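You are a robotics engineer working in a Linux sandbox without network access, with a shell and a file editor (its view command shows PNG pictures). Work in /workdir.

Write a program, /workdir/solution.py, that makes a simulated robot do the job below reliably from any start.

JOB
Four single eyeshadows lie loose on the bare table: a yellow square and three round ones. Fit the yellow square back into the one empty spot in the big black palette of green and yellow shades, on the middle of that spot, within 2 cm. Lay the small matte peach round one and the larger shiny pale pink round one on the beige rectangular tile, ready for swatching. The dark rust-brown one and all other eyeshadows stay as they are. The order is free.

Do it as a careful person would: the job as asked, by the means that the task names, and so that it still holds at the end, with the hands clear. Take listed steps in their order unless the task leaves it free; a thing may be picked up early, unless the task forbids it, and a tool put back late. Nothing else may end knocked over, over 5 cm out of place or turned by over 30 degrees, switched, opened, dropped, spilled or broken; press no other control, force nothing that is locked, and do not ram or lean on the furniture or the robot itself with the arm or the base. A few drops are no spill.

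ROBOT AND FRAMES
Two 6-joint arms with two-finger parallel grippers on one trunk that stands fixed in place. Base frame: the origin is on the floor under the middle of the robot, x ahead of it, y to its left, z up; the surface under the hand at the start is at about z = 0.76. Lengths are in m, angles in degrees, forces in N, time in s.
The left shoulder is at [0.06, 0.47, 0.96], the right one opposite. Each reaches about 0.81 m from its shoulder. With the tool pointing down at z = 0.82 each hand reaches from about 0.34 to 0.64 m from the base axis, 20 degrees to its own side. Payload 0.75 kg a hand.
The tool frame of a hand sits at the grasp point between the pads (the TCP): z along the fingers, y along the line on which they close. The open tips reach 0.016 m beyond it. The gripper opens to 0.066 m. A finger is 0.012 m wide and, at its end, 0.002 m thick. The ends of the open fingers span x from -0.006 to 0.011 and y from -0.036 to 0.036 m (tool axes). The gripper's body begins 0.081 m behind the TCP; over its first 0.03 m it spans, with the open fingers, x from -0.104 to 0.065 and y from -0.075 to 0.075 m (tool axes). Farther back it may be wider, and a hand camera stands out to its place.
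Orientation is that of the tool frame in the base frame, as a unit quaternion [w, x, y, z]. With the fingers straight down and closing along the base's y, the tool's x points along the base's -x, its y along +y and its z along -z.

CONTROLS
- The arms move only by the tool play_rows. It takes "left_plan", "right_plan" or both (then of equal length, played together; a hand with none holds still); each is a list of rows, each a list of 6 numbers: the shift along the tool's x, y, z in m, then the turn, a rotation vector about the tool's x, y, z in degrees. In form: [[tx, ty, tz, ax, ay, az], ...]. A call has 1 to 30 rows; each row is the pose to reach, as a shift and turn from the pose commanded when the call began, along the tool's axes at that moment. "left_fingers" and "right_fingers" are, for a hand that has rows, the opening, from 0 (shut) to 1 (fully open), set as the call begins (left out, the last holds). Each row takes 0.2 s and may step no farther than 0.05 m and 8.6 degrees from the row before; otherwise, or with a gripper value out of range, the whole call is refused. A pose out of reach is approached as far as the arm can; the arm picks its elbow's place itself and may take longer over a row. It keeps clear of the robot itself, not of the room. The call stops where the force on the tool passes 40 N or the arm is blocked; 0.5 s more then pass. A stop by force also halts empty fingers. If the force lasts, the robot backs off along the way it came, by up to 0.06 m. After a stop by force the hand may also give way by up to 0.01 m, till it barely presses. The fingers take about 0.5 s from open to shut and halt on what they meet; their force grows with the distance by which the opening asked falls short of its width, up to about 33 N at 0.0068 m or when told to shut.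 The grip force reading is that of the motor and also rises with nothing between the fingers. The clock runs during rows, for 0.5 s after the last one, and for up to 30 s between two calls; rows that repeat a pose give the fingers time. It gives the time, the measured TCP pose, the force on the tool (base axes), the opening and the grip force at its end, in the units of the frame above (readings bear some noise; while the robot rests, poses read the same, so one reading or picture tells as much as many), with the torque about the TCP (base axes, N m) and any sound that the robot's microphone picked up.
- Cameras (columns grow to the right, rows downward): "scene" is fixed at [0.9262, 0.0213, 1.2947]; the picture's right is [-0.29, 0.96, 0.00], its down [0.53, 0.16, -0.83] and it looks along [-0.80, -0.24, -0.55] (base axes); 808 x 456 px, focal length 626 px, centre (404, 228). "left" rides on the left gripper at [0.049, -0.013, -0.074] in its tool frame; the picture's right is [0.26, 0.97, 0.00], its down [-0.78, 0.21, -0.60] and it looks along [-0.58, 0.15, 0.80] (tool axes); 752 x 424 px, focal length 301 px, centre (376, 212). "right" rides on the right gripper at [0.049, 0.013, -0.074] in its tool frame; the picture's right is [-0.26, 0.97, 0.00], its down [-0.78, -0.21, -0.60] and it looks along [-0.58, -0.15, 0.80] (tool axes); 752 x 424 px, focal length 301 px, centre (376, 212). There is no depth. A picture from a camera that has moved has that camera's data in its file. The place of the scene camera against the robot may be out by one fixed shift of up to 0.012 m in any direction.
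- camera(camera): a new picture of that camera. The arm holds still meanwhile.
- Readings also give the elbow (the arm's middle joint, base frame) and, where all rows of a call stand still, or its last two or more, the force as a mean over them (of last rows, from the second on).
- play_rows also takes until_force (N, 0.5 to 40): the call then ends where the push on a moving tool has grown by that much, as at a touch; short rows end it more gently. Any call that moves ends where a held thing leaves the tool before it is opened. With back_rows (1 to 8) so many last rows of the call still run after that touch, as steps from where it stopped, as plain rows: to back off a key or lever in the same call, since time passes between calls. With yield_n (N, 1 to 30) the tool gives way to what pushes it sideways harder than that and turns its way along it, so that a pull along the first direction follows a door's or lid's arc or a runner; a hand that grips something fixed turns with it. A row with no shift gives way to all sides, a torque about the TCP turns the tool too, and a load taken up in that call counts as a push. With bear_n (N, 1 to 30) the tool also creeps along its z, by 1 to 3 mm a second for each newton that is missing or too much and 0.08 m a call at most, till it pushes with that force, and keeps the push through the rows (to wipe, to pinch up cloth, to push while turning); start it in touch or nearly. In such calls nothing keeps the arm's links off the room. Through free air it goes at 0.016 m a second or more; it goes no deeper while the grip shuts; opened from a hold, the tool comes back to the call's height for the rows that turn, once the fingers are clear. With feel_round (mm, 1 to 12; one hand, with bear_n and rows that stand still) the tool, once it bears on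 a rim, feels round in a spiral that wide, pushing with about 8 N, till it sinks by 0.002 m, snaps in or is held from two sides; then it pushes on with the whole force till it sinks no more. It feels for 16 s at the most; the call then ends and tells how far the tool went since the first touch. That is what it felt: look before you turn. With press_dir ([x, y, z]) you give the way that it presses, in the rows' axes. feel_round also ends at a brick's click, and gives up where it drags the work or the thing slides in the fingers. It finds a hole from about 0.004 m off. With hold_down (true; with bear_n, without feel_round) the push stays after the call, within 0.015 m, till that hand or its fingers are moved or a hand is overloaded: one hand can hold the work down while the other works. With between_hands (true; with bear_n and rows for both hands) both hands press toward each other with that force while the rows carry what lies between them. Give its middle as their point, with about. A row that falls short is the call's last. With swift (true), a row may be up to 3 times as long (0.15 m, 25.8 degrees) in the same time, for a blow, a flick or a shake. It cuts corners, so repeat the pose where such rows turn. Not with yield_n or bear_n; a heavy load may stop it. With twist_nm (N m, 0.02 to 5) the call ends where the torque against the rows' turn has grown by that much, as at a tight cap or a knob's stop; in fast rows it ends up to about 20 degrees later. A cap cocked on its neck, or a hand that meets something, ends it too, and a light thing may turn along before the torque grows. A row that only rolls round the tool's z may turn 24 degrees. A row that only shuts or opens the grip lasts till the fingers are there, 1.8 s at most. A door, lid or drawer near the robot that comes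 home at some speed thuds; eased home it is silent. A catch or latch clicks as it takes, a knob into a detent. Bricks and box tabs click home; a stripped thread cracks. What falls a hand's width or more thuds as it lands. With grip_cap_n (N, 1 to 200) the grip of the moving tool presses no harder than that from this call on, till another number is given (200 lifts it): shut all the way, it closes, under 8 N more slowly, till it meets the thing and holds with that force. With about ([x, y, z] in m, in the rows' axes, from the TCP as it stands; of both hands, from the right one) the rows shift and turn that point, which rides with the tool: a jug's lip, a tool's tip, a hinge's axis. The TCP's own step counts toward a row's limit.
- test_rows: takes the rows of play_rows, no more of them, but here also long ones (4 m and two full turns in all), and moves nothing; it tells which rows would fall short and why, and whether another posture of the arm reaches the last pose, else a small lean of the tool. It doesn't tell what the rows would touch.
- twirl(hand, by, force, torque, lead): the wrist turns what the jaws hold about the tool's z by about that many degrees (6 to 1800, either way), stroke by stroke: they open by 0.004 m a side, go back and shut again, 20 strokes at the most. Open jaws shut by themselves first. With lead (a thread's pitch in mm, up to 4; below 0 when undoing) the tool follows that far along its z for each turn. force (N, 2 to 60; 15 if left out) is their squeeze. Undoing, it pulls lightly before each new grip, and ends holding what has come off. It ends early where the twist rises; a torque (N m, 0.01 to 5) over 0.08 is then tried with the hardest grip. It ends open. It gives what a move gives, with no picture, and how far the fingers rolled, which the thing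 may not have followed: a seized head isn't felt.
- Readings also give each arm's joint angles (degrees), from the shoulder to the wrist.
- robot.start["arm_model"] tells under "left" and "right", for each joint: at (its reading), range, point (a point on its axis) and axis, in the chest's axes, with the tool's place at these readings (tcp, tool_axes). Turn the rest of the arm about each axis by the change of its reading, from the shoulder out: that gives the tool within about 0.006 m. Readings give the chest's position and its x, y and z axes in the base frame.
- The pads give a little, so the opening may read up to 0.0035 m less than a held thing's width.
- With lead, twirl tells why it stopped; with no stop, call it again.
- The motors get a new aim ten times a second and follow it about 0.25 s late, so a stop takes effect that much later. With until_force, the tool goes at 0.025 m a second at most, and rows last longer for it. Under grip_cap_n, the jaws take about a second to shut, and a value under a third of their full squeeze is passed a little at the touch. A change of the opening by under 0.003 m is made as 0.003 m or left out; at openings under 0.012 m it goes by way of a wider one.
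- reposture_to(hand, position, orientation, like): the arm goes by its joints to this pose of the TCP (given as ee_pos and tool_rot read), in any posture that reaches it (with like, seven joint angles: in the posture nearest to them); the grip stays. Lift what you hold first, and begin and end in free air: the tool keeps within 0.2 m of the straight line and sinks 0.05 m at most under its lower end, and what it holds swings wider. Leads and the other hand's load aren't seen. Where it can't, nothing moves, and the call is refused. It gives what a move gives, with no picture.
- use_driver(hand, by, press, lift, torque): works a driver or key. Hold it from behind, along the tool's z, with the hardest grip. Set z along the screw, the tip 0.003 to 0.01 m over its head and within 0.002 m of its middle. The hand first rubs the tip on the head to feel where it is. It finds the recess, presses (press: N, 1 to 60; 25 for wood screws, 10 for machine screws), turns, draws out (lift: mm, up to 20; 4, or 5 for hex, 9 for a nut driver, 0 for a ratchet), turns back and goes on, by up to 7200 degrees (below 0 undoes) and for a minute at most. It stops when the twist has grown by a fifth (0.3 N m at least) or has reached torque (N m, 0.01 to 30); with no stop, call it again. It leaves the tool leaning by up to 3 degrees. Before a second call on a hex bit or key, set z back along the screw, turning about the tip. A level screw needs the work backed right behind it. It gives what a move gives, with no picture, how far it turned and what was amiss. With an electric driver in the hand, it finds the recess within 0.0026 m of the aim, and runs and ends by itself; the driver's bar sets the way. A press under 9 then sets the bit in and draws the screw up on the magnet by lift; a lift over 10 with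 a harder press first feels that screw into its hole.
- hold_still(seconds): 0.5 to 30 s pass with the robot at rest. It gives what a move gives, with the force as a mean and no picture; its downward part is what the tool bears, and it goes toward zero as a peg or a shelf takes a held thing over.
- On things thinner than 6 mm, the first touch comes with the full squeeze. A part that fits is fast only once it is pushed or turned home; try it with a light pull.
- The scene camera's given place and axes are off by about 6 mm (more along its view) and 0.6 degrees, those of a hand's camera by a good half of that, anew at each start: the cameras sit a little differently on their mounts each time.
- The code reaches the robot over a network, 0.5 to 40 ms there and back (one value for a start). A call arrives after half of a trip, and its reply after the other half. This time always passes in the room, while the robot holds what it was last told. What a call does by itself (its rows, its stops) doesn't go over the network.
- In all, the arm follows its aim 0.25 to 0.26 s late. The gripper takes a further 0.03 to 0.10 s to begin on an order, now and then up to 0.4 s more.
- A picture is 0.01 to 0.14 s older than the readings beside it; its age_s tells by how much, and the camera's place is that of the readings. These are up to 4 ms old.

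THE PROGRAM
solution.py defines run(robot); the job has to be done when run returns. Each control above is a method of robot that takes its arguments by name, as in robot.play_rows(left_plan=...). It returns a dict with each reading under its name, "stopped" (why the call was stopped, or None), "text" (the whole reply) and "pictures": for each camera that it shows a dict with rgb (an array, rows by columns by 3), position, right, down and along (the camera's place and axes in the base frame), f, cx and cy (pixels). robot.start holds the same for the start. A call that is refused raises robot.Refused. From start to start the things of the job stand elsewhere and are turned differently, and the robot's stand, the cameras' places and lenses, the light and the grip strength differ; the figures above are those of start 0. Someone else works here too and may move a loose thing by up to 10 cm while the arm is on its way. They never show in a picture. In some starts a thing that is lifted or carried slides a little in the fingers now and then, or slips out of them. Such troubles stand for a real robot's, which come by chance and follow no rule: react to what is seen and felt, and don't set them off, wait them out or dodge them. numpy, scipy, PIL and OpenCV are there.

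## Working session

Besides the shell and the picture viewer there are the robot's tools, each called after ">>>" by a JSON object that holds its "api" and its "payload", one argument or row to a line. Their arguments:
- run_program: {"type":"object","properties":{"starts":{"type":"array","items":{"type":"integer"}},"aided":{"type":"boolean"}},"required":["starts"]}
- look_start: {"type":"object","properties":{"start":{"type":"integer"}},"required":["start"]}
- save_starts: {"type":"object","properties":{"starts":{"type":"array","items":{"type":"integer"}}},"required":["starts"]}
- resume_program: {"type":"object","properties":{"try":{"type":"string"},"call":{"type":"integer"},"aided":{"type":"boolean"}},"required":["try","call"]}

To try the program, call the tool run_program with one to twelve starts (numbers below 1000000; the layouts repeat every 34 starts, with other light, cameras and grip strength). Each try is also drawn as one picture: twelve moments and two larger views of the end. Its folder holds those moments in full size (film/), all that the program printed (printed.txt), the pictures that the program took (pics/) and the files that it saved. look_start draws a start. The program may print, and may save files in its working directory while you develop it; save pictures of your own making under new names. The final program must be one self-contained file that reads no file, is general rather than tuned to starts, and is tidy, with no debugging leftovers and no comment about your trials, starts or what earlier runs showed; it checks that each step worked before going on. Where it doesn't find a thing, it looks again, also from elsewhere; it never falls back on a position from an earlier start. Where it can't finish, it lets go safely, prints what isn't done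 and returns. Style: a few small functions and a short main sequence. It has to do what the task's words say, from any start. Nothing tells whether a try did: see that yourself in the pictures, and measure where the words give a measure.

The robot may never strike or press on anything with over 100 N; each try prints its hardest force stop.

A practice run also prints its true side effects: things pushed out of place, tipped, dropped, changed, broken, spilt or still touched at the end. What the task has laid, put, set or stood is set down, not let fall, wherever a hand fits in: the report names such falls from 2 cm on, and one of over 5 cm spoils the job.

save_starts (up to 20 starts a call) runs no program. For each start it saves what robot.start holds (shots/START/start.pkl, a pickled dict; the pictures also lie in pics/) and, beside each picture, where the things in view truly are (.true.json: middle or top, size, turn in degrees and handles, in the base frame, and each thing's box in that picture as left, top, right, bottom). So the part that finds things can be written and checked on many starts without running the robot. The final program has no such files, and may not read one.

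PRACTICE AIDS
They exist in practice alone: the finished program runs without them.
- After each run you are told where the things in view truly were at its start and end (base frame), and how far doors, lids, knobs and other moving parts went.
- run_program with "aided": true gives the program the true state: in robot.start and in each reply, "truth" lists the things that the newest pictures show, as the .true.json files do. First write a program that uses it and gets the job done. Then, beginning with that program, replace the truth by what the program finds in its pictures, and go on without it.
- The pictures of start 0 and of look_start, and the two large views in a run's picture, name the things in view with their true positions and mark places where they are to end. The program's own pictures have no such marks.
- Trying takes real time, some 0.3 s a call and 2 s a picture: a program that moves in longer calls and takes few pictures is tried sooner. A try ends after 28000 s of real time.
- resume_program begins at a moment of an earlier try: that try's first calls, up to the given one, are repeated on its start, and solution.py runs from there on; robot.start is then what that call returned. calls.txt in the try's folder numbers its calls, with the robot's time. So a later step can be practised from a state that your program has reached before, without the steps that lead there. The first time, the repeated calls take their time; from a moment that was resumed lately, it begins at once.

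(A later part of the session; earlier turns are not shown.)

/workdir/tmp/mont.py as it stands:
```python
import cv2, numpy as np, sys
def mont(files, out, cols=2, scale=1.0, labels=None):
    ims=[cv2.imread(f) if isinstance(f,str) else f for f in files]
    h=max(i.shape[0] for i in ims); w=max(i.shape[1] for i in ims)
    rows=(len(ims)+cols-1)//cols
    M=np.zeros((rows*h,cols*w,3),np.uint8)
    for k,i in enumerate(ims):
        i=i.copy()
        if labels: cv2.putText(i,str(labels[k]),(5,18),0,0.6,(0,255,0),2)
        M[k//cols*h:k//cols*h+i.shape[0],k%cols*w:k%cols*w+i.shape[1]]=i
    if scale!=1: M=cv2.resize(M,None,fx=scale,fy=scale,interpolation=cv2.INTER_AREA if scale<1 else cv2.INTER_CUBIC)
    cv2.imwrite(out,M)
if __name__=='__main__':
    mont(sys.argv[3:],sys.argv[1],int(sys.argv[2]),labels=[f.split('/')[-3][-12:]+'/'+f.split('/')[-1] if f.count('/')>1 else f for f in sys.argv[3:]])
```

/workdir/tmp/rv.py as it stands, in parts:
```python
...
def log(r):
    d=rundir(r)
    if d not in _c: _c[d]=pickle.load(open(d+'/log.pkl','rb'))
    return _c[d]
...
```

>>> {"api": "run_program", "payload": {
  "starts": [0,1,3,4],
  "aided": true
}}

```text
start 0: the program ran to its end; ended at 52 s after 44 calls; force stops 0; side effects: pan spare is still touched; picture: runs/006_start0/film.png
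truly, at the start (base frame, m): square light lemon matte eyeshadow middle [0.393, -0.395, 0.762], turned -93.0 degrees; gap among the yellow eyeshadows top [0.531, -0.3, 0.764], turned -90.0 degrees; round peach matte eyeshadow middle [0.371, -0.061, 0.762], turned 75.0 degrees; swatch tile middle [0.406, -0.273, 0.763], turned 152.0 degrees; round salmon metallic eyeshadow middle [0.281, -0.287, 0.762], turned -148.0 degrees; round dusty rust matte eyeshadow middle [0.31, -0.21, 0.762], turned -90.0 degrees; round scarlet matte eyeshadow middle [0.521, -0.023, 0.779], turned -90.0 degrees; round apricot satin eyeshadow middle [0.523, 0.034, 0.785], turned -90.0 degrees; round apricot matte eyeshadow middle [0.527, 0.005, 0.782], turned -90.0 degrees; square brick satin eyeshadow middle [0.521, -0.05, 0.776], turned -91.0 degrees; square dusty raspberry satin eyeshadow middle [0.524, 0.07, 0.788], turned -90.0 degrees; square rosewood shimmer eyeshadow middle [0.549, -0.025, 0.779], turned -91.0 degrees; round brick satin eyeshadow middle [0.547, -0.052, 0.776], turned -90.0 degrees; square apricot matte eyeshadow middle [0.557, 0.001, 0.782], turned -91.0 degrees; round burgundy metallic eyeshadow middle [0.551, 0.07, 0.788], turned -90.0 degrees; round deep watermelon pink matte eyeshadow middle [0.557, 0.036, 0.785], turned -90.0 degrees
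truly, at the end (base frame, m): square light lemon matte eyeshadow middle [0.531, -0.295, 0.766], turned -91.0 degrees; gap among the yellow eyeshadows top [0.531, -0.3, 0.764], turned -90.0 degrees; round peach matte eyeshadow middle [0.371, -0.061, 0.762], turned 75.0 degrees; swatch tile middle [0.406, -0.273, 0.763], turned 152.0 degrees; round salmon metallic eyeshadow middle [0.278, -0.282, 0.794], turned -146.0 degrees; round dusty rust matte eyeshadow middle [0.31, -0.21, 0.762], turned -90.0 degrees; round chartreuse shimmer eyeshadow middle [0.503, -0.272, 0.766], turned -90.0 degrees; round mustard satin eyeshadow middle [0.503, -0.298, 0.766], turned -90.0 degrees; round dusty ice mint satin eyeshadow middle [0.508, -0.245, 0.766], turned -90.0 degrees; square fern green matte eyeshadow middle [0.503, -0.35, 0.766], turned -90.0 degrees; round jade satin eyeshadow middle [0.513, -0.323, 0.766], turned -90.0 degrees; round olive satin eyeshadow middle [0.507, -0.376, 0.766], turned -90.0 degrees; round dusty butter satin eyeshadow middle [0.53, -0.267, 0.766], turned -90.0 degrees; round olive shimmer eyeshadow middle [0.504, -0.403, 0.766], turned -90.0 degrees; round light sage satin eyeshadow middle [0.534, -0.24, 0.766], turned -90.0 degrees; round leaf green satin eyeshadow middle [0.53, -0.349, 0.766], turned -90.0 degrees
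truly, parts that move: nine-pan palette spine turns from 0 (shut) to 90 (open) degrees: -0 at the start, -0 to -0 on the way, -0 at the end
Traceback (most recent call last):
  File "solution.py", line 947, in run
    try: _run(_R)
         ~~~~^^^^
  File "solution.py", line 912, in run
    square, rounds = persist(fit_square, table, 6), persist(lay_round, table, 10)
                                                    ~~~~~~~^^^^^^^^^^^^^^^^^^^^^^
  File "solution.py", line 901, in persist
    if step(table):
       ~~~~^^^^^^^
  File "solution.py", line 879, in lay_round
    pick_up(table.take(arm), table, pan, lean(arm, pan, tile))
    ~~~~~~~^^^^^^^^^^^^^^^^^^^^^^^^^^^^^^^^^^^^^^^^^^^^^^^^^^^
  File "solution.py", line 681, in pick_up
    table.things.remove(pan)
    ~~~~~~~~~~~~~~~~~~~^^^^^
  File "<string>", line 14, in __eq__
ValueError: The truth value of an array with more than one element is ambiguous. Use a.any() or a.all()

start 1: the program crashed; ended at 106 s after 84 calls; force stops 5, the hardest at 54 N; side effects: pan spare is still touched; picture: runs/006_start1/film.png
truly, at the start (base frame, m): square light lemon matte eyeshadow middle [0.298, -0.391, 0.762], turned 80.0 degrees; gap among the yellow eyeshadows top [0.531, -0.3, 0.764], turned -90.0 degrees; round peach matte eyeshadow middle [0.46, 0.034, 0.762], turned 113.0 degrees; swatch tile middle [0.31, -0.101, 0.763], turned 27.0 degrees; round salmon metallic eyeshadow middle [0.38, -0.315, 0.762], turned 110.0 degrees; round dusty rust matte eyeshadow middle [0.31, -0.21, 0.762], turned -90.0 degrees; round scarlet matte eyeshadow middle [0.521, -0.023, 0.779], turned -90.0 degrees; square brick satin eyeshadow middle [0.521, -0.05, 0.776], turned -91.0 degrees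; round apricot matte eyeshadow middle [0.527, 0.005, 0.782], turned -90.0 degrees; round apricot satin eyeshadow middle [0.523, 0.034, 0.785], turned -90.0 degrees; square dusty raspberry satin eyeshadow middle [0.524, 0.07, 0.788], turned -90.0 degrees; square rosewood shimmer eyeshadow middle [0.549, -0.025, 0.779], turned -91.0 degrees; round brick satin eyeshadow middle [0.547, -0.052, 0.776], turned -90.0 degrees; square apricot matte eyeshadow middle [0.557, 0.001, 0.782], turned -91.0 degrees; round deep watermelon pink matte eyeshadow middle [0.557, 0.036, 0.785], turned -90.0 degrees; round burgundy metallic eyeshadow middle [0.551, 0.07, 0.788], turned -90.0 degrees
truly, at the end (base frame, m): square light lemon matte eyeshadow middle [0.298, -0.391, 0.762], turned 80.0 degrees; gap among the yellow eyeshadows top [0.531, -0.3, 0.764], turned -90.0 degrees; round peach matte eyeshadow middle [0.46, 0.034, 0.762], turned 113.0 degrees; swatch tile middle [0.31, -0.101, 0.763], turned 27.0 degrees; round salmon metallic eyeshadow middle [0.384, -0.313, 0.79], turned 110.0 degrees; round mustard satin eyeshadow middle [0.503, -0.298, 0.766], turned -90.0 degrees; square fern green matte eyeshadow middle [0.503, -0.35, 0.766], turned -90.0 degrees; round chartreuse shimmer eyeshadow middle [0.503, -0.272, 0.766], turned -90.0 degrees; round jade satin eyeshadow middle [0.513, -0.323, 0.766], turned -90.0 degrees; round dusty rust matte eyeshadow middle [0.31, -0.21, 0.762], turned -90.0 degrees; round olive satin eyeshadow middle [0.507, -0.376, 0.766], turned -90.0 degrees; round dusty ice mint satin eyeshadow middle [0.508, -0.245, 0.766], turned -90.0 degrees; round leaf green satin eyeshadow middle [0.53, -0.349, 0.766], turned -90.0 degrees; round olive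 shimmer eyeshadow middle [0.504, -0.403, 0.766], turned -90.0 degrees; round dusty butter satin eyeshadow middle [0.53, -0.267, 0.766], turned -90.0 degrees; round jade satin eyeshadow middle [0.54, -0.323, 0.766], turned -90.0 degrees
truly, parts that move: nine-pan palette spine turns from 0 (shut) to 90 (open) degrees: -0 at the start, -0 to -0 on the way, -0 at the end
Setback: stopped in row 5 (right hand): the force on the tool passed its limit at 40 N (the readings are from after the stop); the commanded pose is now the measured one
Setback: the pan was not gripped
Setback: stopped in row 1 (right hand): the force on the tool passed its limit at 49 N (the readings are from after the stop); the commanded pose is now the measured one
Setback: stopped in row 5 (right hand): the force on the tool passed its limit at 47 N (the readings are from after the stop); the commanded pose is now the measured one
Setback: stopped in row 5 (right hand): the force on the tool passed its limit at 54 N (the readings are from after the stop); the commanded pose is now the measured one
Setback: stopped in row 5 (right hand): the force on the tool passed its limit at 48 N (the readings are from after the stop); the commanded pose is now the measured one
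Traceback (most recent call last):
  File "solution.py", line 947, in run
    try: _run(_R)
         ~~~~^^^^
  File "solution.py", line 912, in run
    square, rounds = persist(fit_square, table, 6), persist(lay_round, table, 10)
                                                    ~~~~~~~^^^^^^^^^^^^^^^^^^^^^^
  File "solution.py", line 901, in persist
    if step(table):
       ~~~~^^^^^^^
  File "solution.py", line 879, in lay_round
    pick_up(table.take(arm), table, pan, lean(arm, pan, tile))
    ~~~~~~~^^^^^^^^^^^^^^^^^^^^^^^^^^^^^^^^^^^^^^^^^^^^^^^^^^^
  File "solution.py", line 681, in pick_up
    table.things.remove(pan)
    ~~~~~~~~~~~~~~~~~~~^^^^^
  File "<string>", line 14, in __eq__
ValueError: The truth value of an array with more than one element is ambiguous. Use a.any() or a.all()

Traceback (most recent call last):
  File "solution.py", line 950, in run
    open("log.txt", "w").write("\n".join(_TXT) + "\n"); _pickle.dump(_LOG, open("log.pkl", "wb"))
                                                        ~~~~~~~~~~~~^^^^^^^^^^^^^^^^^^^^^^^^^^^^^
_pickle.PicklingError: Can't pickle <class '<run_path>.Setback'>: import of module '<run_path>' failed

start 3: the program crashed; ended at 79 s after 65 calls; force stops 1, the hardest at 45 N; side effects: pan spare is still touched; picture: runs/006_start3/film.png
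truly, at the start (base frame, m): square light lemon matte eyeshadow middle [0.303, -0.309, 0.762], turned -141.0 degrees; gap among the yellow eyeshadows top [0.531, -0.3, 0.764], turned -90.0 degrees; round peach matte eyeshadow middle [0.299, -0.078, 0.762], turned 3.0 degrees; swatch tile middle [0.402, -0.124, 0.763], turned -130.0 degrees; round salmon metallic eyeshadow middle [0.334, -0.369, 0.762], turned -44.0 degrees; round dusty rust matte eyeshadow middle [0.31, -0.21, 0.762], turned -90.0 degrees; round scarlet matte eyeshadow middle [0.521, -0.024, 0.779], turned -90.0 degrees; square brick satin eyeshadow middle [0.521, -0.05, 0.776], turned -91.0 degrees; round apricot satin eyeshadow middle [0.523, 0.034, 0.785], turned -90.0 degrees; round apricot matte eyeshadow middle [0.527, 0.005, 0.782], turned -90.0 degrees; square dusty raspberry satin eyeshadow middle [0.524, 0.07, 0.788], turned -90.0 degrees; square rosewood shimmer eyeshadow middle [0.549, -0.025, 0.779], turned -91.0 degrees; round brick satin eyeshadow middle [0.547, -0.052, 0.776], turned -90.0 degrees; square apricot matte eyeshadow middle [0.557, 0.001, 0.782], turned -91.0 degrees; round deep watermelon pink matte eyeshadow middle [0.557, 0.035, 0.785], turned -90.0 degrees; round burgundy metallic eyeshadow middle [0.551, 0.07, 0.788], turned -90.0 degrees
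truly, at the end (base frame, m): square light lemon matte eyeshadow middle [0.532, -0.292, 0.766], turned 179.0 degrees; gap among the yellow eyeshadows top [0.531, -0.3, 0.764], turned -90.0 degrees; round peach matte eyeshadow middle [0.299, -0.078, 0.762], turned 3.0 degrees; swatch tile middle [0.402, -0.124, 0.763], turned -130.0 degrees; round salmon metallic eyeshadow middle [0.341, -0.373, 0.791], turned -43.0 degrees; square fern green matte eyeshadow middle [0.503, -0.35, 0.766], turned -90.0 degrees; round olive satin eyeshadow middle [0.507, -0.377, 0.766], turned -90.0 degrees; round olive shimmer eyeshadow middle [0.504, -0.403, 0.766], turned -90.0 degrees; round dusty rust matte eyeshadow middle [0.31, -0.21, 0.762], turned -90.0 degrees; round mustard satin eyeshadow middle [0.503, -0.299, 0.766], turned -90.0 degrees; round jade satin eyeshadow middle [0.513, -0.323, 0.766], turned -90.0 degrees; round leaf green satin eyeshadow middle [0.53, -0.35, 0.766], turned -90.0 degrees; round chartreuse shimmer eyeshadow middle [0.503, -0.272, 0.766], turned -90.0 degrees; round khaki glitter eyeshadow middle [0.531, -0.404, 0.766], turned -90.0 degrees; square moss matte eyeshadow middle [0.537, -0.376, 0.766], turned -81.0 degrees; round jade satin eyeshadow middle [0.54, -0.323, 0.766], turned -90.0 degrees
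truly, parts that move: nine-pan palette spine turns from 0 (shut) to 90 (open) degrees: -0 at the start, -0 to -0 on the way, -0 at the end
Setback: stopped in row 1 (right hand): the force on the tool passed its limit at 45 N (the readings are from after the stop); the commanded pose is now the measured one
Traceback (most recent call last):
  File "solution.py", line 947, in run
    try: _run(_R)
         ~~~~^^^^
  File "solution.py", line 912, in run
    square, rounds = persist(fit_square, table, 6), persist(lay_round, table, 10)
                                                    ~~~~~~~^^^^^^^^^^^^^^^^^^^^^^
  File "solution.py", line 901, in persist
    if step(table):
       ~~~~^^^^^^^
  File "solution.py", line 879, in lay_round
    pick_up(table.take(arm), table, pan, lean(arm, pan, tile))
    ~~~~~~~^^^^^^^^^^^^^^^^^^^^^^^^^^^^^^^^^^^^^^^^^^^^^^^^^^^
  File "solution.py", line 681, in pick_up
    table.things.remove(pan)
    ~~~~~~~~~~~~~~~~~~~^^^^^
  File "<string>", line 14, in __eq__
ValueError: The truth value of an array with more than one element is ambiguous. Use a.any() or a.all()

Traceback (most recent call last):
  File "solution.py", line 950, in run
    open("log.txt", "w").write("\n".join(_TXT) + "\n"); _pickle.dump(_LOG, open("log.pkl", "wb"))
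                                                        ~~~~~~~~~~~~^^^^^^^^^^^^^^^^^^^^^^^^^^^^^
_pickle.PicklingError: Can't pickle <class '<run_path>.Setback'>: import of module '<run_path>' failed

start 4: the program crashed; ended at 114 s after 81 calls; force stops 0; side effects: pan spare is still touched; picture: runs/006_start4/film.png
truly, at the start (base frame, m): square light lemon matte eyeshadow middle [0.329, -0.374, 0.762], turned -174.0 degrees; gap among the yellow eyeshadows top [0.531, -0.3, 0.764], turned -90.0 degrees; round peach matte eyeshadow middle [0.351, -0.019, 0.762], turned 127.0 degrees; swatch tile middle [0.376, -0.155, 0.763], turned -161.0 degrees; round salmon metallic eyeshadow middle [0.304, -0.283, 0.762], turned 91.0 degrees; round dusty rust matte eyeshadow middle [0.31, -0.21, 0.762], turned -90.0 degrees; round scarlet matte eyeshadow middle [0.521, -0.023, 0.779], turned -90.0 degrees; square brick satin eyeshadow middle [0.521, -0.05, 0.776], turned -91.0 degrees; round apricot matte eyeshadow middle [0.527, 0.005, 0.782], turned -90.0 degrees; round apricot satin eyeshadow middle [0.523, 0.034, 0.785], turned -90.0 degrees; square dusty raspberry satin eyeshadow middle [0.524, 0.07, 0.788], turned -90.0 degrees; round brick satin eyeshadow middle [0.547, -0.052, 0.776], turned -90.0 degrees; square rosewood shimmer eyeshadow middle [0.549, -0.025, 0.779], turned -91.0 degrees; square fern green matte eyeshadow middle [0.503, -0.35, 0.766], turned -90.0 degrees; round olive satin eyeshadow middle [0.507, -0.376, 0.766], turned -90.0 degrees; round olive shimmer eyeshadow middle [0.504, -0.403, 0.766], turned -90.0 degrees
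truly, at the end (base frame, m): square light lemon matte eyeshadow middle [0.531, -0.295, 0.766], turned -179.0 degrees; gap among the yellow eyeshadows top [0.531, -0.3, 0.764], turned -90.0 degrees; round peach matte eyeshadow middle [0.351, -0.019, 0.762], turned 127.0 degrees; swatch tile middle [0.376, -0.155, 0.763], turned -161.0 degrees; round salmon metallic eyeshadow middle [0.306, -0.283, 0.789], turned 91.0 degrees; round dusty rust matte eyeshadow middle [0.31, -0.21, 0.762], turned -90.0 degrees; round chartreuse shimmer eyeshadow middle [0.503, -0.272, 0.766], turned -90.0 degrees; round mustard satin eyeshadow middle [0.503, -0.298, 0.766], turned -90.0 degrees; round dusty ice mint satin eyeshadow middle [0.508, -0.245, 0.766], turned -90.0 degrees; square fern green matte eyeshadow middle [0.503, -0.35, 0.766], turned -90.0 degrees; round jade satin eyeshadow middle [0.513, -0.323, 0.766], turned -90.0 degrees; round olive satin eyeshadow middle [0.507, -0.376, 0.766], turned -90.0 degrees; round dusty butter satin eyeshadow middle [0.53, -0.267, 0.766], turned -90.0 degrees; round light sage satin eyeshadow middle [0.534, -0.24, 0.766], turned -90.0 degrees; round olive shimmer eyeshadow middle [0.504, -0.403, 0.766], turned -90.0 degrees; round leaf green satin eyeshadow middle [0.53, -0.349, 0.766], turned -90.0 degrees
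truly, parts that move: release button of the pan lifter slides from 0 (shut) to 10 (open) mm: -0 at the start, -0 to -0 on the way, -0 at the end; kitchen scale tare button slides from 0 (shut) to 2 (open) mm: -0 at the start, -0 to -0 on the way, -0 at the end
Setback: the pan was not gripped
Setback: the pan was not gripped
Setback: the pan was not gripped
Traceback (most recent call last):
  File "solution.py", line 947, in run
    try: _run(_R)
         ~~~~^^^^
  File "solution.py", line 912, in run
    square, rounds = persist(fit_square, table, 6), persist(lay_round, table, 10)
                                                    ~~~~~~~^^^^^^^^^^^^^^^^^^^^^^
  File "solution.py", line 901, in persist
    if step(table):
       ~~~~^^^^^^^
  File "solution.py", line 879, in lay_round
    pick_up(table.take(arm), table, pan, lean(arm, pan, tile))
    ~~~~~~~^^^^^^^^^^^^^^^^^^^^^^^^^^^^^^^^^^^^^^^^^^^^^^^^^^^
  File "solution.py", line 681, in pick_up
    table.things.remove(pan)
    ~~~~~~~~~~~~~~~~~~~^^^^^
  File "<string>", line 14, in __eq__
ValueError: The truth value of an array with more than one element is ambiguous. Use a.any() or a.all()

Traceback (most recent call last):
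  File "solution.py", line 950, in run
    open("log.txt", "w").write("\n".join(_TXT) + "\n"); _pickle.dump(_LOG, open("log.pkl", "wb"))
                                                        ~~~~~~~~~~~~^^^^^^^^^^^^^^^^^^^^^^^^^^^^^
_pickle.PicklingError: Can't pickle <class '<run_path>.Setback'>: import of module '<run_path>' failed
```

```bash
cd /workdir && for r in 1 3 4; do echo == $r; grep -v truth runs/006_start$r/log.txt | grep -B4 -A1 -E "STOP|SETBACK" | grep -v -E "trace|look|survey" | cut -c1-170 | head -24; done; python - <<'E'
import sys; sys.path[:0]=['/workdir/tmp']
from rv import *
for e in log('006_start0'):
    if e[0]=='play_rows': r=e[3]; print(e[1],r['right_ee_pos'],r['right_ft_force'],r['right_width'])
E
```

```text
== 1
 12   18.8 move right [ 0.3013 -0.395   0.772 ] [-6.5159  0.    ] err [ 0.5719 -0.1985  0.9947] w 0.0424
 13   18.8 measure [ 0.3013 -0.395   1.4571] [[ 0.3016 -0.3952  1.4556]] [-0.0017 -0.0044  0.    ]
 14   20.8 STOP stopped in row 5 (right hand): the force on the tool passed its limit at 40 N (the readings are from after the stop); the commanded pose is now the measur
 14   20.8 SETBACK stopped in row 5 (right hand): the force on the tool passed its limit at 40 N (the readings are from after the stop); the commanded pose is now the mea
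 15   22.1 move right [ 0.3027 -0.3947  0.82  ] [-6.5159  0.    ] err [-0.5728  0.7749  1.0966] w 0.0424
--
 25   31.9 measure [ 0.3014 -0.3951  1.4564] [[ 0.3015 -0.3953  1.4573]] [-0.0034  0.0029  0.0002]
 25   31.9 under -1.4257 -0.9751 0.7607
 26   38.6 fingers right 0 0.0382
 27   40.0 move right [ 0.3033 -0.3934  0.786 ] [-6.5931  0.    ] err [3.5673 0.7603 4.0648] w 0.0137
 27   40.0 SETBACK the pan was not gripped
 28   41.1 move right [ 0.3069 -0.3926  0.82  ] [-6.5931  0.    ] err [1.2704 0.3753 2.4639] w 0.0416
--
 38   50.8 measure [ 0.3014 -0.3951  1.4561] [[ 0.3015 -0.3954  1.4588]] [-0.0027 -0.0002  0.0002]
 38   50.8 under -1.2443 -1.1641 0.7606
 39   52.1 STOP stopped in row 1 (right hand): the force on the tool passed its limit at 49 N (the readings are from after the stop); the commanded pose is now the measur
 39   52.1 SETBACK stopped in row 1 (right hand): the force on the tool passed its limit at 49 N (the readings are from after the stop); the commanded pose is now the mea
 40   53.4 move right [ 0.302  -0.3959  0.82  ] [-6.4904  0.    ] err [-1.0013  1.5424  0.7273] w 0.0418
--
 47   61.4 move right [ 0.3016 -0.3955  0.772 ] [-6.5067  0.    ] err [ 0.8031 -0.1406  0.0613] w 0.0418
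 48   61.4 measure [ 0.3016 -0.3955  1.4572] [[ 0.3014 -0.3953  1.4573]] [-0.0033  0.0009  0.0002]
 49   63.2 STOP stopped in row 5 (right hand): the force on the tool passed its limit at 47 N (the readings are from after the stop); the commanded pose is now the measur
 49   63.2 SETBACK stopped in row 5 (right hand): the force on the tool passed its limit at 47 N (the readings are from after the stop); the commanded pose is now the mea
 50   64.5 move right [ 0.3029 -0.3954  0.82  ] [-6.5067  0.    ] err [-1.5352 -0.0042  0.3215] w 0.0418
== 3
 15   20.6 measure [ 0.3064 -0.3056  0.5576] [[ 0.3067 -0.3066  0.5588]] [0.0025 0.0011 0.0004]
 15   20.6 under 1.2230 -1.1361 0.7608
 16   22.2 STOP stopped in row 1 (right hand): the force on the tool passed its limit at 45 N (the readings are from after the stop); the commanded pose is now the measur
 16   22.2 SETBACK stopped in row 1 (right hand): the force on the tool passed its limit at 45 N (the readings are from after the stop); the commanded pose is now the mea
 17   23.4 move right [ 0.3095 -0.312   0.786 ] [32.4085  0.    ] err [-0.3691  0.7182  0.4948] w 0.0292
== 4
 15   20.6 measure [ 0.3324 -0.3742  0.0814] [[ 0.3329 -0.3745  0.081 ]] [-0.0016 -0.0003  0.0004]
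 15   20.6 under -1.2117 -0.5406 0.7609
 16   27.2 fingers right 0 0.0398
 17   28.6 move right [ 0.3342 -0.373   0.786 ] [4.717 0.   ] err [1.2079 0.5915 2.021 ] w 0.0010
 17   28.6 SETBACK the pan was not gripped
 18   29.8 move right [ 0.3354 -0.3724  0.82  ] [4.717 0.   ] err [-0.0693  0.1337  0.621 ] w 0.0422
--
 28   39.6 measure [ 0.3325 -0.3743  0.0812] [[ 0.3331 -0.3748  0.0814]] [-0.0002 -0.0016  0.0003]
 28   39.6 under -0.8219 -1.2191 0.7612
 29   46.3 fingers right 0 0.0415
 30   47.6 move right [ 0.3338 -0.3735  0.786 ] [4.671 0.   ] err [ 0.1419 -0.238   1.891 ] w 0.0115
 30   47.6 SETBACK the pan was not gripped
 31   48.7 move right [ 0.3339 -0.3737  0.82  ] [4.671 0.   ] err [ 0.9316 -0.2001  1.091 ] w 0.0422
--
 41   58.4 measure [ 0.3323 -0.3743  0.0791] [[ 0.3329 -0.3745  0.0805]] [0.0012 0.0002 0.0002]
 41   58.4 under 0.0354 -0.7289 0.7608
 42   65.0 fingers right 0 0.0374
 43   66.7 move right [ 0.3329 -0.3719  0.786 ] [4.6862 0.    ] err [0.4071 0.7324 2.5034] w 0.0032
 43   66.7 SETBACK the pan was not gripped
 44   67.8 move right [ 0.3333 -0.3712  0.82  ] [4.6862 0.    ] err [-0.4    -0.0997  0.7034] w 0.0421
1 [0.3193, -0.6215, 0.9933] [-9.2, 6.5, -2.8] 0.066
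2 [0.3203, -0.6222, 0.9939] [-7.0, 4.3, -0.3] 0.066
4 [0.509, -0.2898, 0.8393] [-16.0, -6.7, 0.7] 0.066
6 [0.529, -0.2931, 0.8183] [-17.4, -7.1, 0.4] 0.066
8 [0.3904, -0.387, 0.8515] [12.6, 4.4, -4.1] 0.066
10 [0.3987, -0.395, 0.8061] [-9.4, -1.2, 5.2] 0.0462
12 [0.3997, -0.3943, 0.7883] [-4.8, -2.1, 5.6] 0.042
14 [0.3972, -0.3953, 0.7764] [-2.5, 0.9, 30.9] 0.0414
16 [0.3973, -0.3882, 0.7759] [-5.8, 6.4, 20.4] 0.0252
17 [0.3983, -0.3883, 0.8036] [2.0, 0.4, -9.8] 0.025
18 [0.4387, -0.3176, 0.8015] [-11.8, -6.0, 2.6] 0.025
19 [0.5324, -0.2958, 0.8028] [-18.0, -7.2, 2.2] 0.025
21 [0.5339, -0.297, 0.7873] [0.0, -0.3, 4.7] 0.025
23 [0.5359, -0.2956, 0.7864] [13.4, 6.3, -2.2] 0.025
25 [0.535, -0.2957, 0.7858] [7.7, 2.5, 0.4] 0.025
27 [0.5349, -0.2958, 0.7856] [6.1, 1.6, 0.5] 0.0338
28 [0.5335, -0.2969, 0.8122] [-1.5, 0.1, -8.5] 0.0338
29 [0.5254, -0.2975, 0.8218] [19.6, 8.5, -4.3] 0.0659
31 [0.3178, -0.6163, 0.9991] [1.5, 0.0, -9.0] 0.0659
33 [0.4045, -0.2605, 0.8627] [-12.0, -7.8, 0.1] 0.0659
35 [0.2737, -0.277, 0.8467] [9.6, 9.0, -2.9] 0.0659
37 [0.2905, -0.287, 0.8052] [-7.7, -5.9, 4.2] 0.0418
39 [0.288, -0.2892, 0.787] [1.3, 2.3, 7.2] 0.0418
41 [0.2871, -0.2897, 0.7757] [0.5, -2.0, 29.4] 0.0412
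43 [0.2831, -0.2837, 0.775] [-8.8, 4.0, 25.9] 0.025
44 [0.283, -0.2836, 0.8071] [-0.2, -1.2, -10.1] 0.0248
```

```bash
cd /workdir && grep -v truth runs/006_start3/log.txt | grep -v -E "trace|look|survey" | sed -n '17,62p' | cut -c1-170; grep -h -E "held|seated" runs/006_start[04]/log.txt | cut -c1-150
```

```text
 16   22.2 SETBACK stopped in row 1 (right hand): the force on the tool passed its limit at 45 N (the readings are from after the stop); the commanded pose is now the mea
 17   23.4 move right [ 0.3095 -0.312   0.786 ] [32.4085  0.    ] err [-0.3691  0.7182  0.4948] w 0.0292
 18   24.5 move right [ 0.35  -0.31   0.786] [28.8782  0.    ] err [-1.9146 -0.5144 -3.8035] w 0.0292
 19   24.5 aside [ 0.35 -0.31] 0.0941
 20   25.9 move right [ 0.33  -0.25   0.786] [39.1633  0.    ] err [-2.122  -0.5618 -2.6043] w 0.0292
 21   25.9 aside [ 0.33 -0.25] 0.0076
 22   27.9 move right [ 0.33  -0.25   0.754] [39.1633  0.    ] err [-1.5042 -1.618   6.9947] w 0.0288
 23   29.6 fingers right 0.0340 0.0328
 24   30.8 move right [ 0.3273 -0.25    0.8   ] [39.1633  0.    ] err [-0.8792 -0.1594  0.3947] w 0.0336
 25   31.7 move right [ 0.3264 -0.2501  0.82  ] [39.1633  0.    ] err [-0.1694  0.0111  0.5947] w 0.0336
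 26   34.9 move right [ 0.32 -0.62  0.98] [0. 0.] err [ 0.0713  1.4683 -1.7049] w 0.0656
 28   38.1 move right [ 0.2912 -0.3084  0.83  ] [38.9898  0.    ] err [ 0.5869  1.2906 -0.9052] w 0.0656
 29   38.1 recognise square(0.2912,-0.3084,39,0.56) [square(0.3075,-0.3081,33,0.54) round(0.3277,-0.3659,13,0.65) square(0.4277,-0.1714,-2,0.80)]
 30   39.7 move right [ 0.3078 -0.3084  0.79  ] [32.9929  0.    ] err [ 2.5596  0.0459 -0.2335] w 0.0416
 31   39.7 measure [ 0.3078 -0.3084  0.5758] [[ 0.31   -0.3095  0.5701]] [0.0028 0.0043 0.0002]
 32   40.9 move right [ 0.31   -0.3095  0.772 ] [32.6638  0.    ] err [-1.3488 -0.3724 -1.0915] w 0.0416
 33   40.9 measure [ 0.31   -0.3095  0.5701] [[ 0.3101 -0.311   0.5644]] [0.0003 0.0055 0.0004]
 34   42.7 move right [ 0.3101 -0.311   0.754 ] [32.6638  0.    ] err [-0.1349 -0.3415  6.0764] w 0.0412
 35   42.7 measure [ 0.3101 -0.311   0.5644] [[ 0.3113 -0.3118  0.5642]] [0.0042 0.0011 0.0002]
 35   42.7 under 0.8910 -1.1577 0.7603
 36   45.5 fingers right 0 0.0252
 37   46.7 move right [ 0.3147 -0.3174  0.786 ] [32.6638  0.    ] err [ 1.6504 -0.4833  2.7751] w 0.0250
 38   49.2 move right [ 0.5335 -0.2954  0.786 ] [-5.  0.] err [-1.7686 -0.2159 -4.5133] w 0.0250
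 39   49.2 sight 8 7 [-0.0021  0.0011  0.0006] [-0.0004  0.    ] [0.0001 0.0001]
 39   49.2 square 0 [[ 0.5323 -0.2956 -0.0818]] [ 0.0084 -0.0226  0.0005]
 39   49.2 held [ 1.0378 -0.0333  3.0151] off [-1.1669 -0.2273] 0.3113 free 0.4355 h 14.0623
 40   50.8 move right [ 0.5325 -0.2953  0.774 ] [-5.2664  0.    ] err [-1.6595 -0.0706 -4.3391] w 0.0250
 41   50.8 sight 7 6 [0.0014 0.0008 0.    ] [-0.0005  0.0006] [0.0002 0.0003]
 41   50.8 square 0 [[ 0.5313 -0.2951 -0.0846]] [-0.0047 -0.0157  0.0002]
 41   50.8 held [ 0.9756 -0.2177  3.3206] off [-2.1733  0.3024] 0.1543 free -0.6201 h 2.0052
 42   52.1 move right [ 0.5325 -0.2952  0.7692] [-5.3025  0.    ] err [ 0.5948  0.8005 -0.895 ] w 0.0250
 43   52.1 sight 7 6 [-0.0004 -0.0007  0.0002] [0.0003 0.0001] [0.0002 0.0002]
 43   52.1 square 0 [[ 0.5341 -0.2946 -0.091 ]] [-0.0115 -0.0136  0.0002]
 43   52.1 held [ 0.6598 -0.2512  3.2585] off [0.5633 0.8244] -0.2155 free 0.8745 h 0.7682
 44   53.3 move right [ 0.5328 -0.2951  0.7692] [-5.2625  0.    ] err [-0.8112 -0.7384 -1.4316] w 0.0250
 45   53.3 sight 7 6 [ 0.0011  0.0006 -0.    ] [-0.0002  0.0003] [0.0002 0.0003]
 45   53.3 square 0 [[ 0.5325 -0.2959 -0.0855]] [-0.0022 -0.0159  0.0002]
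 45   53.3 held [ 0.6903 -0.3902  3.2687] off [-1.0217 -0.5598] 0.0990 free 0.5977 h 0.0769
 46   54.5 move right [ 0.5328 -0.295   0.7692] [-5.3676  0.    ] err [-0.5939 -0.8254 -0.8231] w 0.0250
 47   54.5 sight 8 7 [-0.0004  0.0013  0.0001] [ 0.0001 -0.0001] [0.0002 0.0003]
 47   54.5 square 0 [[ 0.533  -0.2961 -0.0856]] [ 0.0002 -0.0173  0.0003]
 47   54.5 held [ 0.6901 -0.2409  3.1937] off [-0.4656 -0.7394] 0.0939 free 0.8009 h 0.7141
 48   56.4 fingers right 0.0340 0.0340
 49   57.6 move right [ 0.5337 -0.2948  0.8   ] [-5.3676  0.    ] err [-0.4616  0.4066 -0.3793] w 0.0340
 50   58.5 move right [ 0.5235 -0.2954  0.8075] [-5.  0.] err [-0.3911  0.477  -0.3145] w 0.0660
 51   58.5 sight 12 12 [ 0.0007 -0.0024 -0.0004] [0.0001 0.0001] [0.0001 0.0001]
 20   27.1 held [ 1.533  -0.1511  2.6602] off [-1.9742  0.0452] -0.2894 free -0.1167 h 18.4233
 22   28.7 held [ 1.2528 -0.4959  3.0076] off [-0.4023 -1.3816] 0.5200 free 0.5667 h 3.4254
 24   29.9 held [ 1.013  -0.5361  3.1388] off [1.4805 0.0131] -0.1873 free 0.3587 h 2.7546
 26   31.2 held [ 1.086  -0.3849  2.819 ] off [0.4772 0.0024] -0.1209 free 1.3553 h 2.0568
 30   35.0 seated [ 0.4119 -0.0082] -0.2707 -0.5066 0.0212
 59   88.0 held [-1.1575 -0.5555  1.4505] off [-2.9319 -1.3243] 0.6182 free -1.3838 h 14.9864
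 61   89.5 held [-1.4744 -0.2271  1.5465] off [0.4132 0.2678] 0.0788 free 1.1809 h 4.6694
 63   90.8 held [-1.8209 -0.0046  1.6018] off [-0.0377 -0.3513] -0.2210 free 1.5008 h 0.2978
 67   95.8 seated [ 0.4278 -0.4956] -0.5393 -0.9975 0.0134
```

```bash
cd /workdir && grep -E "^ 5[01] " runs/006_start3/log.txt | cut -c1-170; grep -E "^ 47 |^ 51 |lemon" runs/006_start3/log.txt | tail -22 | grep -E "truth|look" | cut -c1-100; cp runs/006_start3/pics/$(ls runs/006_start3/pics | grep png | tail -8 | head -1) /dev/null; python - <<'E'
import glob,sys; sys.path[:0]=['/workdir/tmp']
from mont import mont
import cv2
f=sorted(x for x in glob.glob('/workdir/runs/006_start3/pics/*.png') if '/000' not in x); print(len(f))
import re
ns=[int(l.split()[0]) for l in open('/workdir/runs/006_start3/calls.txt') if 'camera' in l]
mont([cv2.imread(f[ns.index(n)])[0:300,200:560] for n in (7,47,51)],'/workdir/tmp/a.png',3,scale=1.4)
E
```

```text
 50   58.5 move right [ 0.5235 -0.2954  0.8075] [-5.  0.] err [-0.3911  0.477  -0.3145] w 0.0660
 51   58.5 look right view [-0.0003  1.2301 -5.5551]
 51   58.5 trace [0.9404 0.8967 0.8966 0.8896 0.8661]
 51   58.5 trace [0.9366 0.8943 0.8902 0.8845 0.8655]
 51   58.5 sight 12 12 [ 0.0007 -0.0024 -0.0004] [0.0001 0.0001] [0.0001 0.0001]
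 51   58.5 trace [0.871  0.8332 0.6659 0.6462 0.6456]
 51   58.5 candidate [ 0.533  -0.2929  1.4661] 231.26074 225.60156 118.359375
 51   58.5 square 0 [[ 0.5352 -0.2928  1.4881]] [-0.014  -0.0078  0.0034]
 51   58.5 seated [1.6731 2.6427] 90.2633 -1.3889 0.0160
 51   58.5 look right view [-0.0003  1.2301 -5.5551]
           truth  lemon matte [0.532, -0.292, 0.766] 179.0
           truth  lemon matte [0.532, -0.292, 0.766] 179.0
           truth  lemon matte [0.532, -0.292, 0.766] 179.0
           truth  lemon matte [0.532, -0.292, 0.766] 179.0
           truth  lemon matte [0.532, -0.292, 0.766] 179.0
           truth  lemon matte [0.532, -0.292, 0.766] 179.0
           truth  lemon matte [0.532, -0.292, 0.766] 179.0
           truth  lemon matte [0.532, -0.292, 0.766] 179.0
           truth  lemon matte [0.532, -0.292, 0.766] 179.0
           truth  lemon matte [0.532, -0.292, 0.766] 179.0
           truth  lemon matte [0.532, -0.292, 0.766] 179.0
           truth  lemon matte [0.532, -0.292, 0.766] 179.0
           truth  lemon matte [0.532, -0.292, 0.766] 179.0
           truth  lemon matte [0.532, -0.292, 0.766] 179.0
26
```

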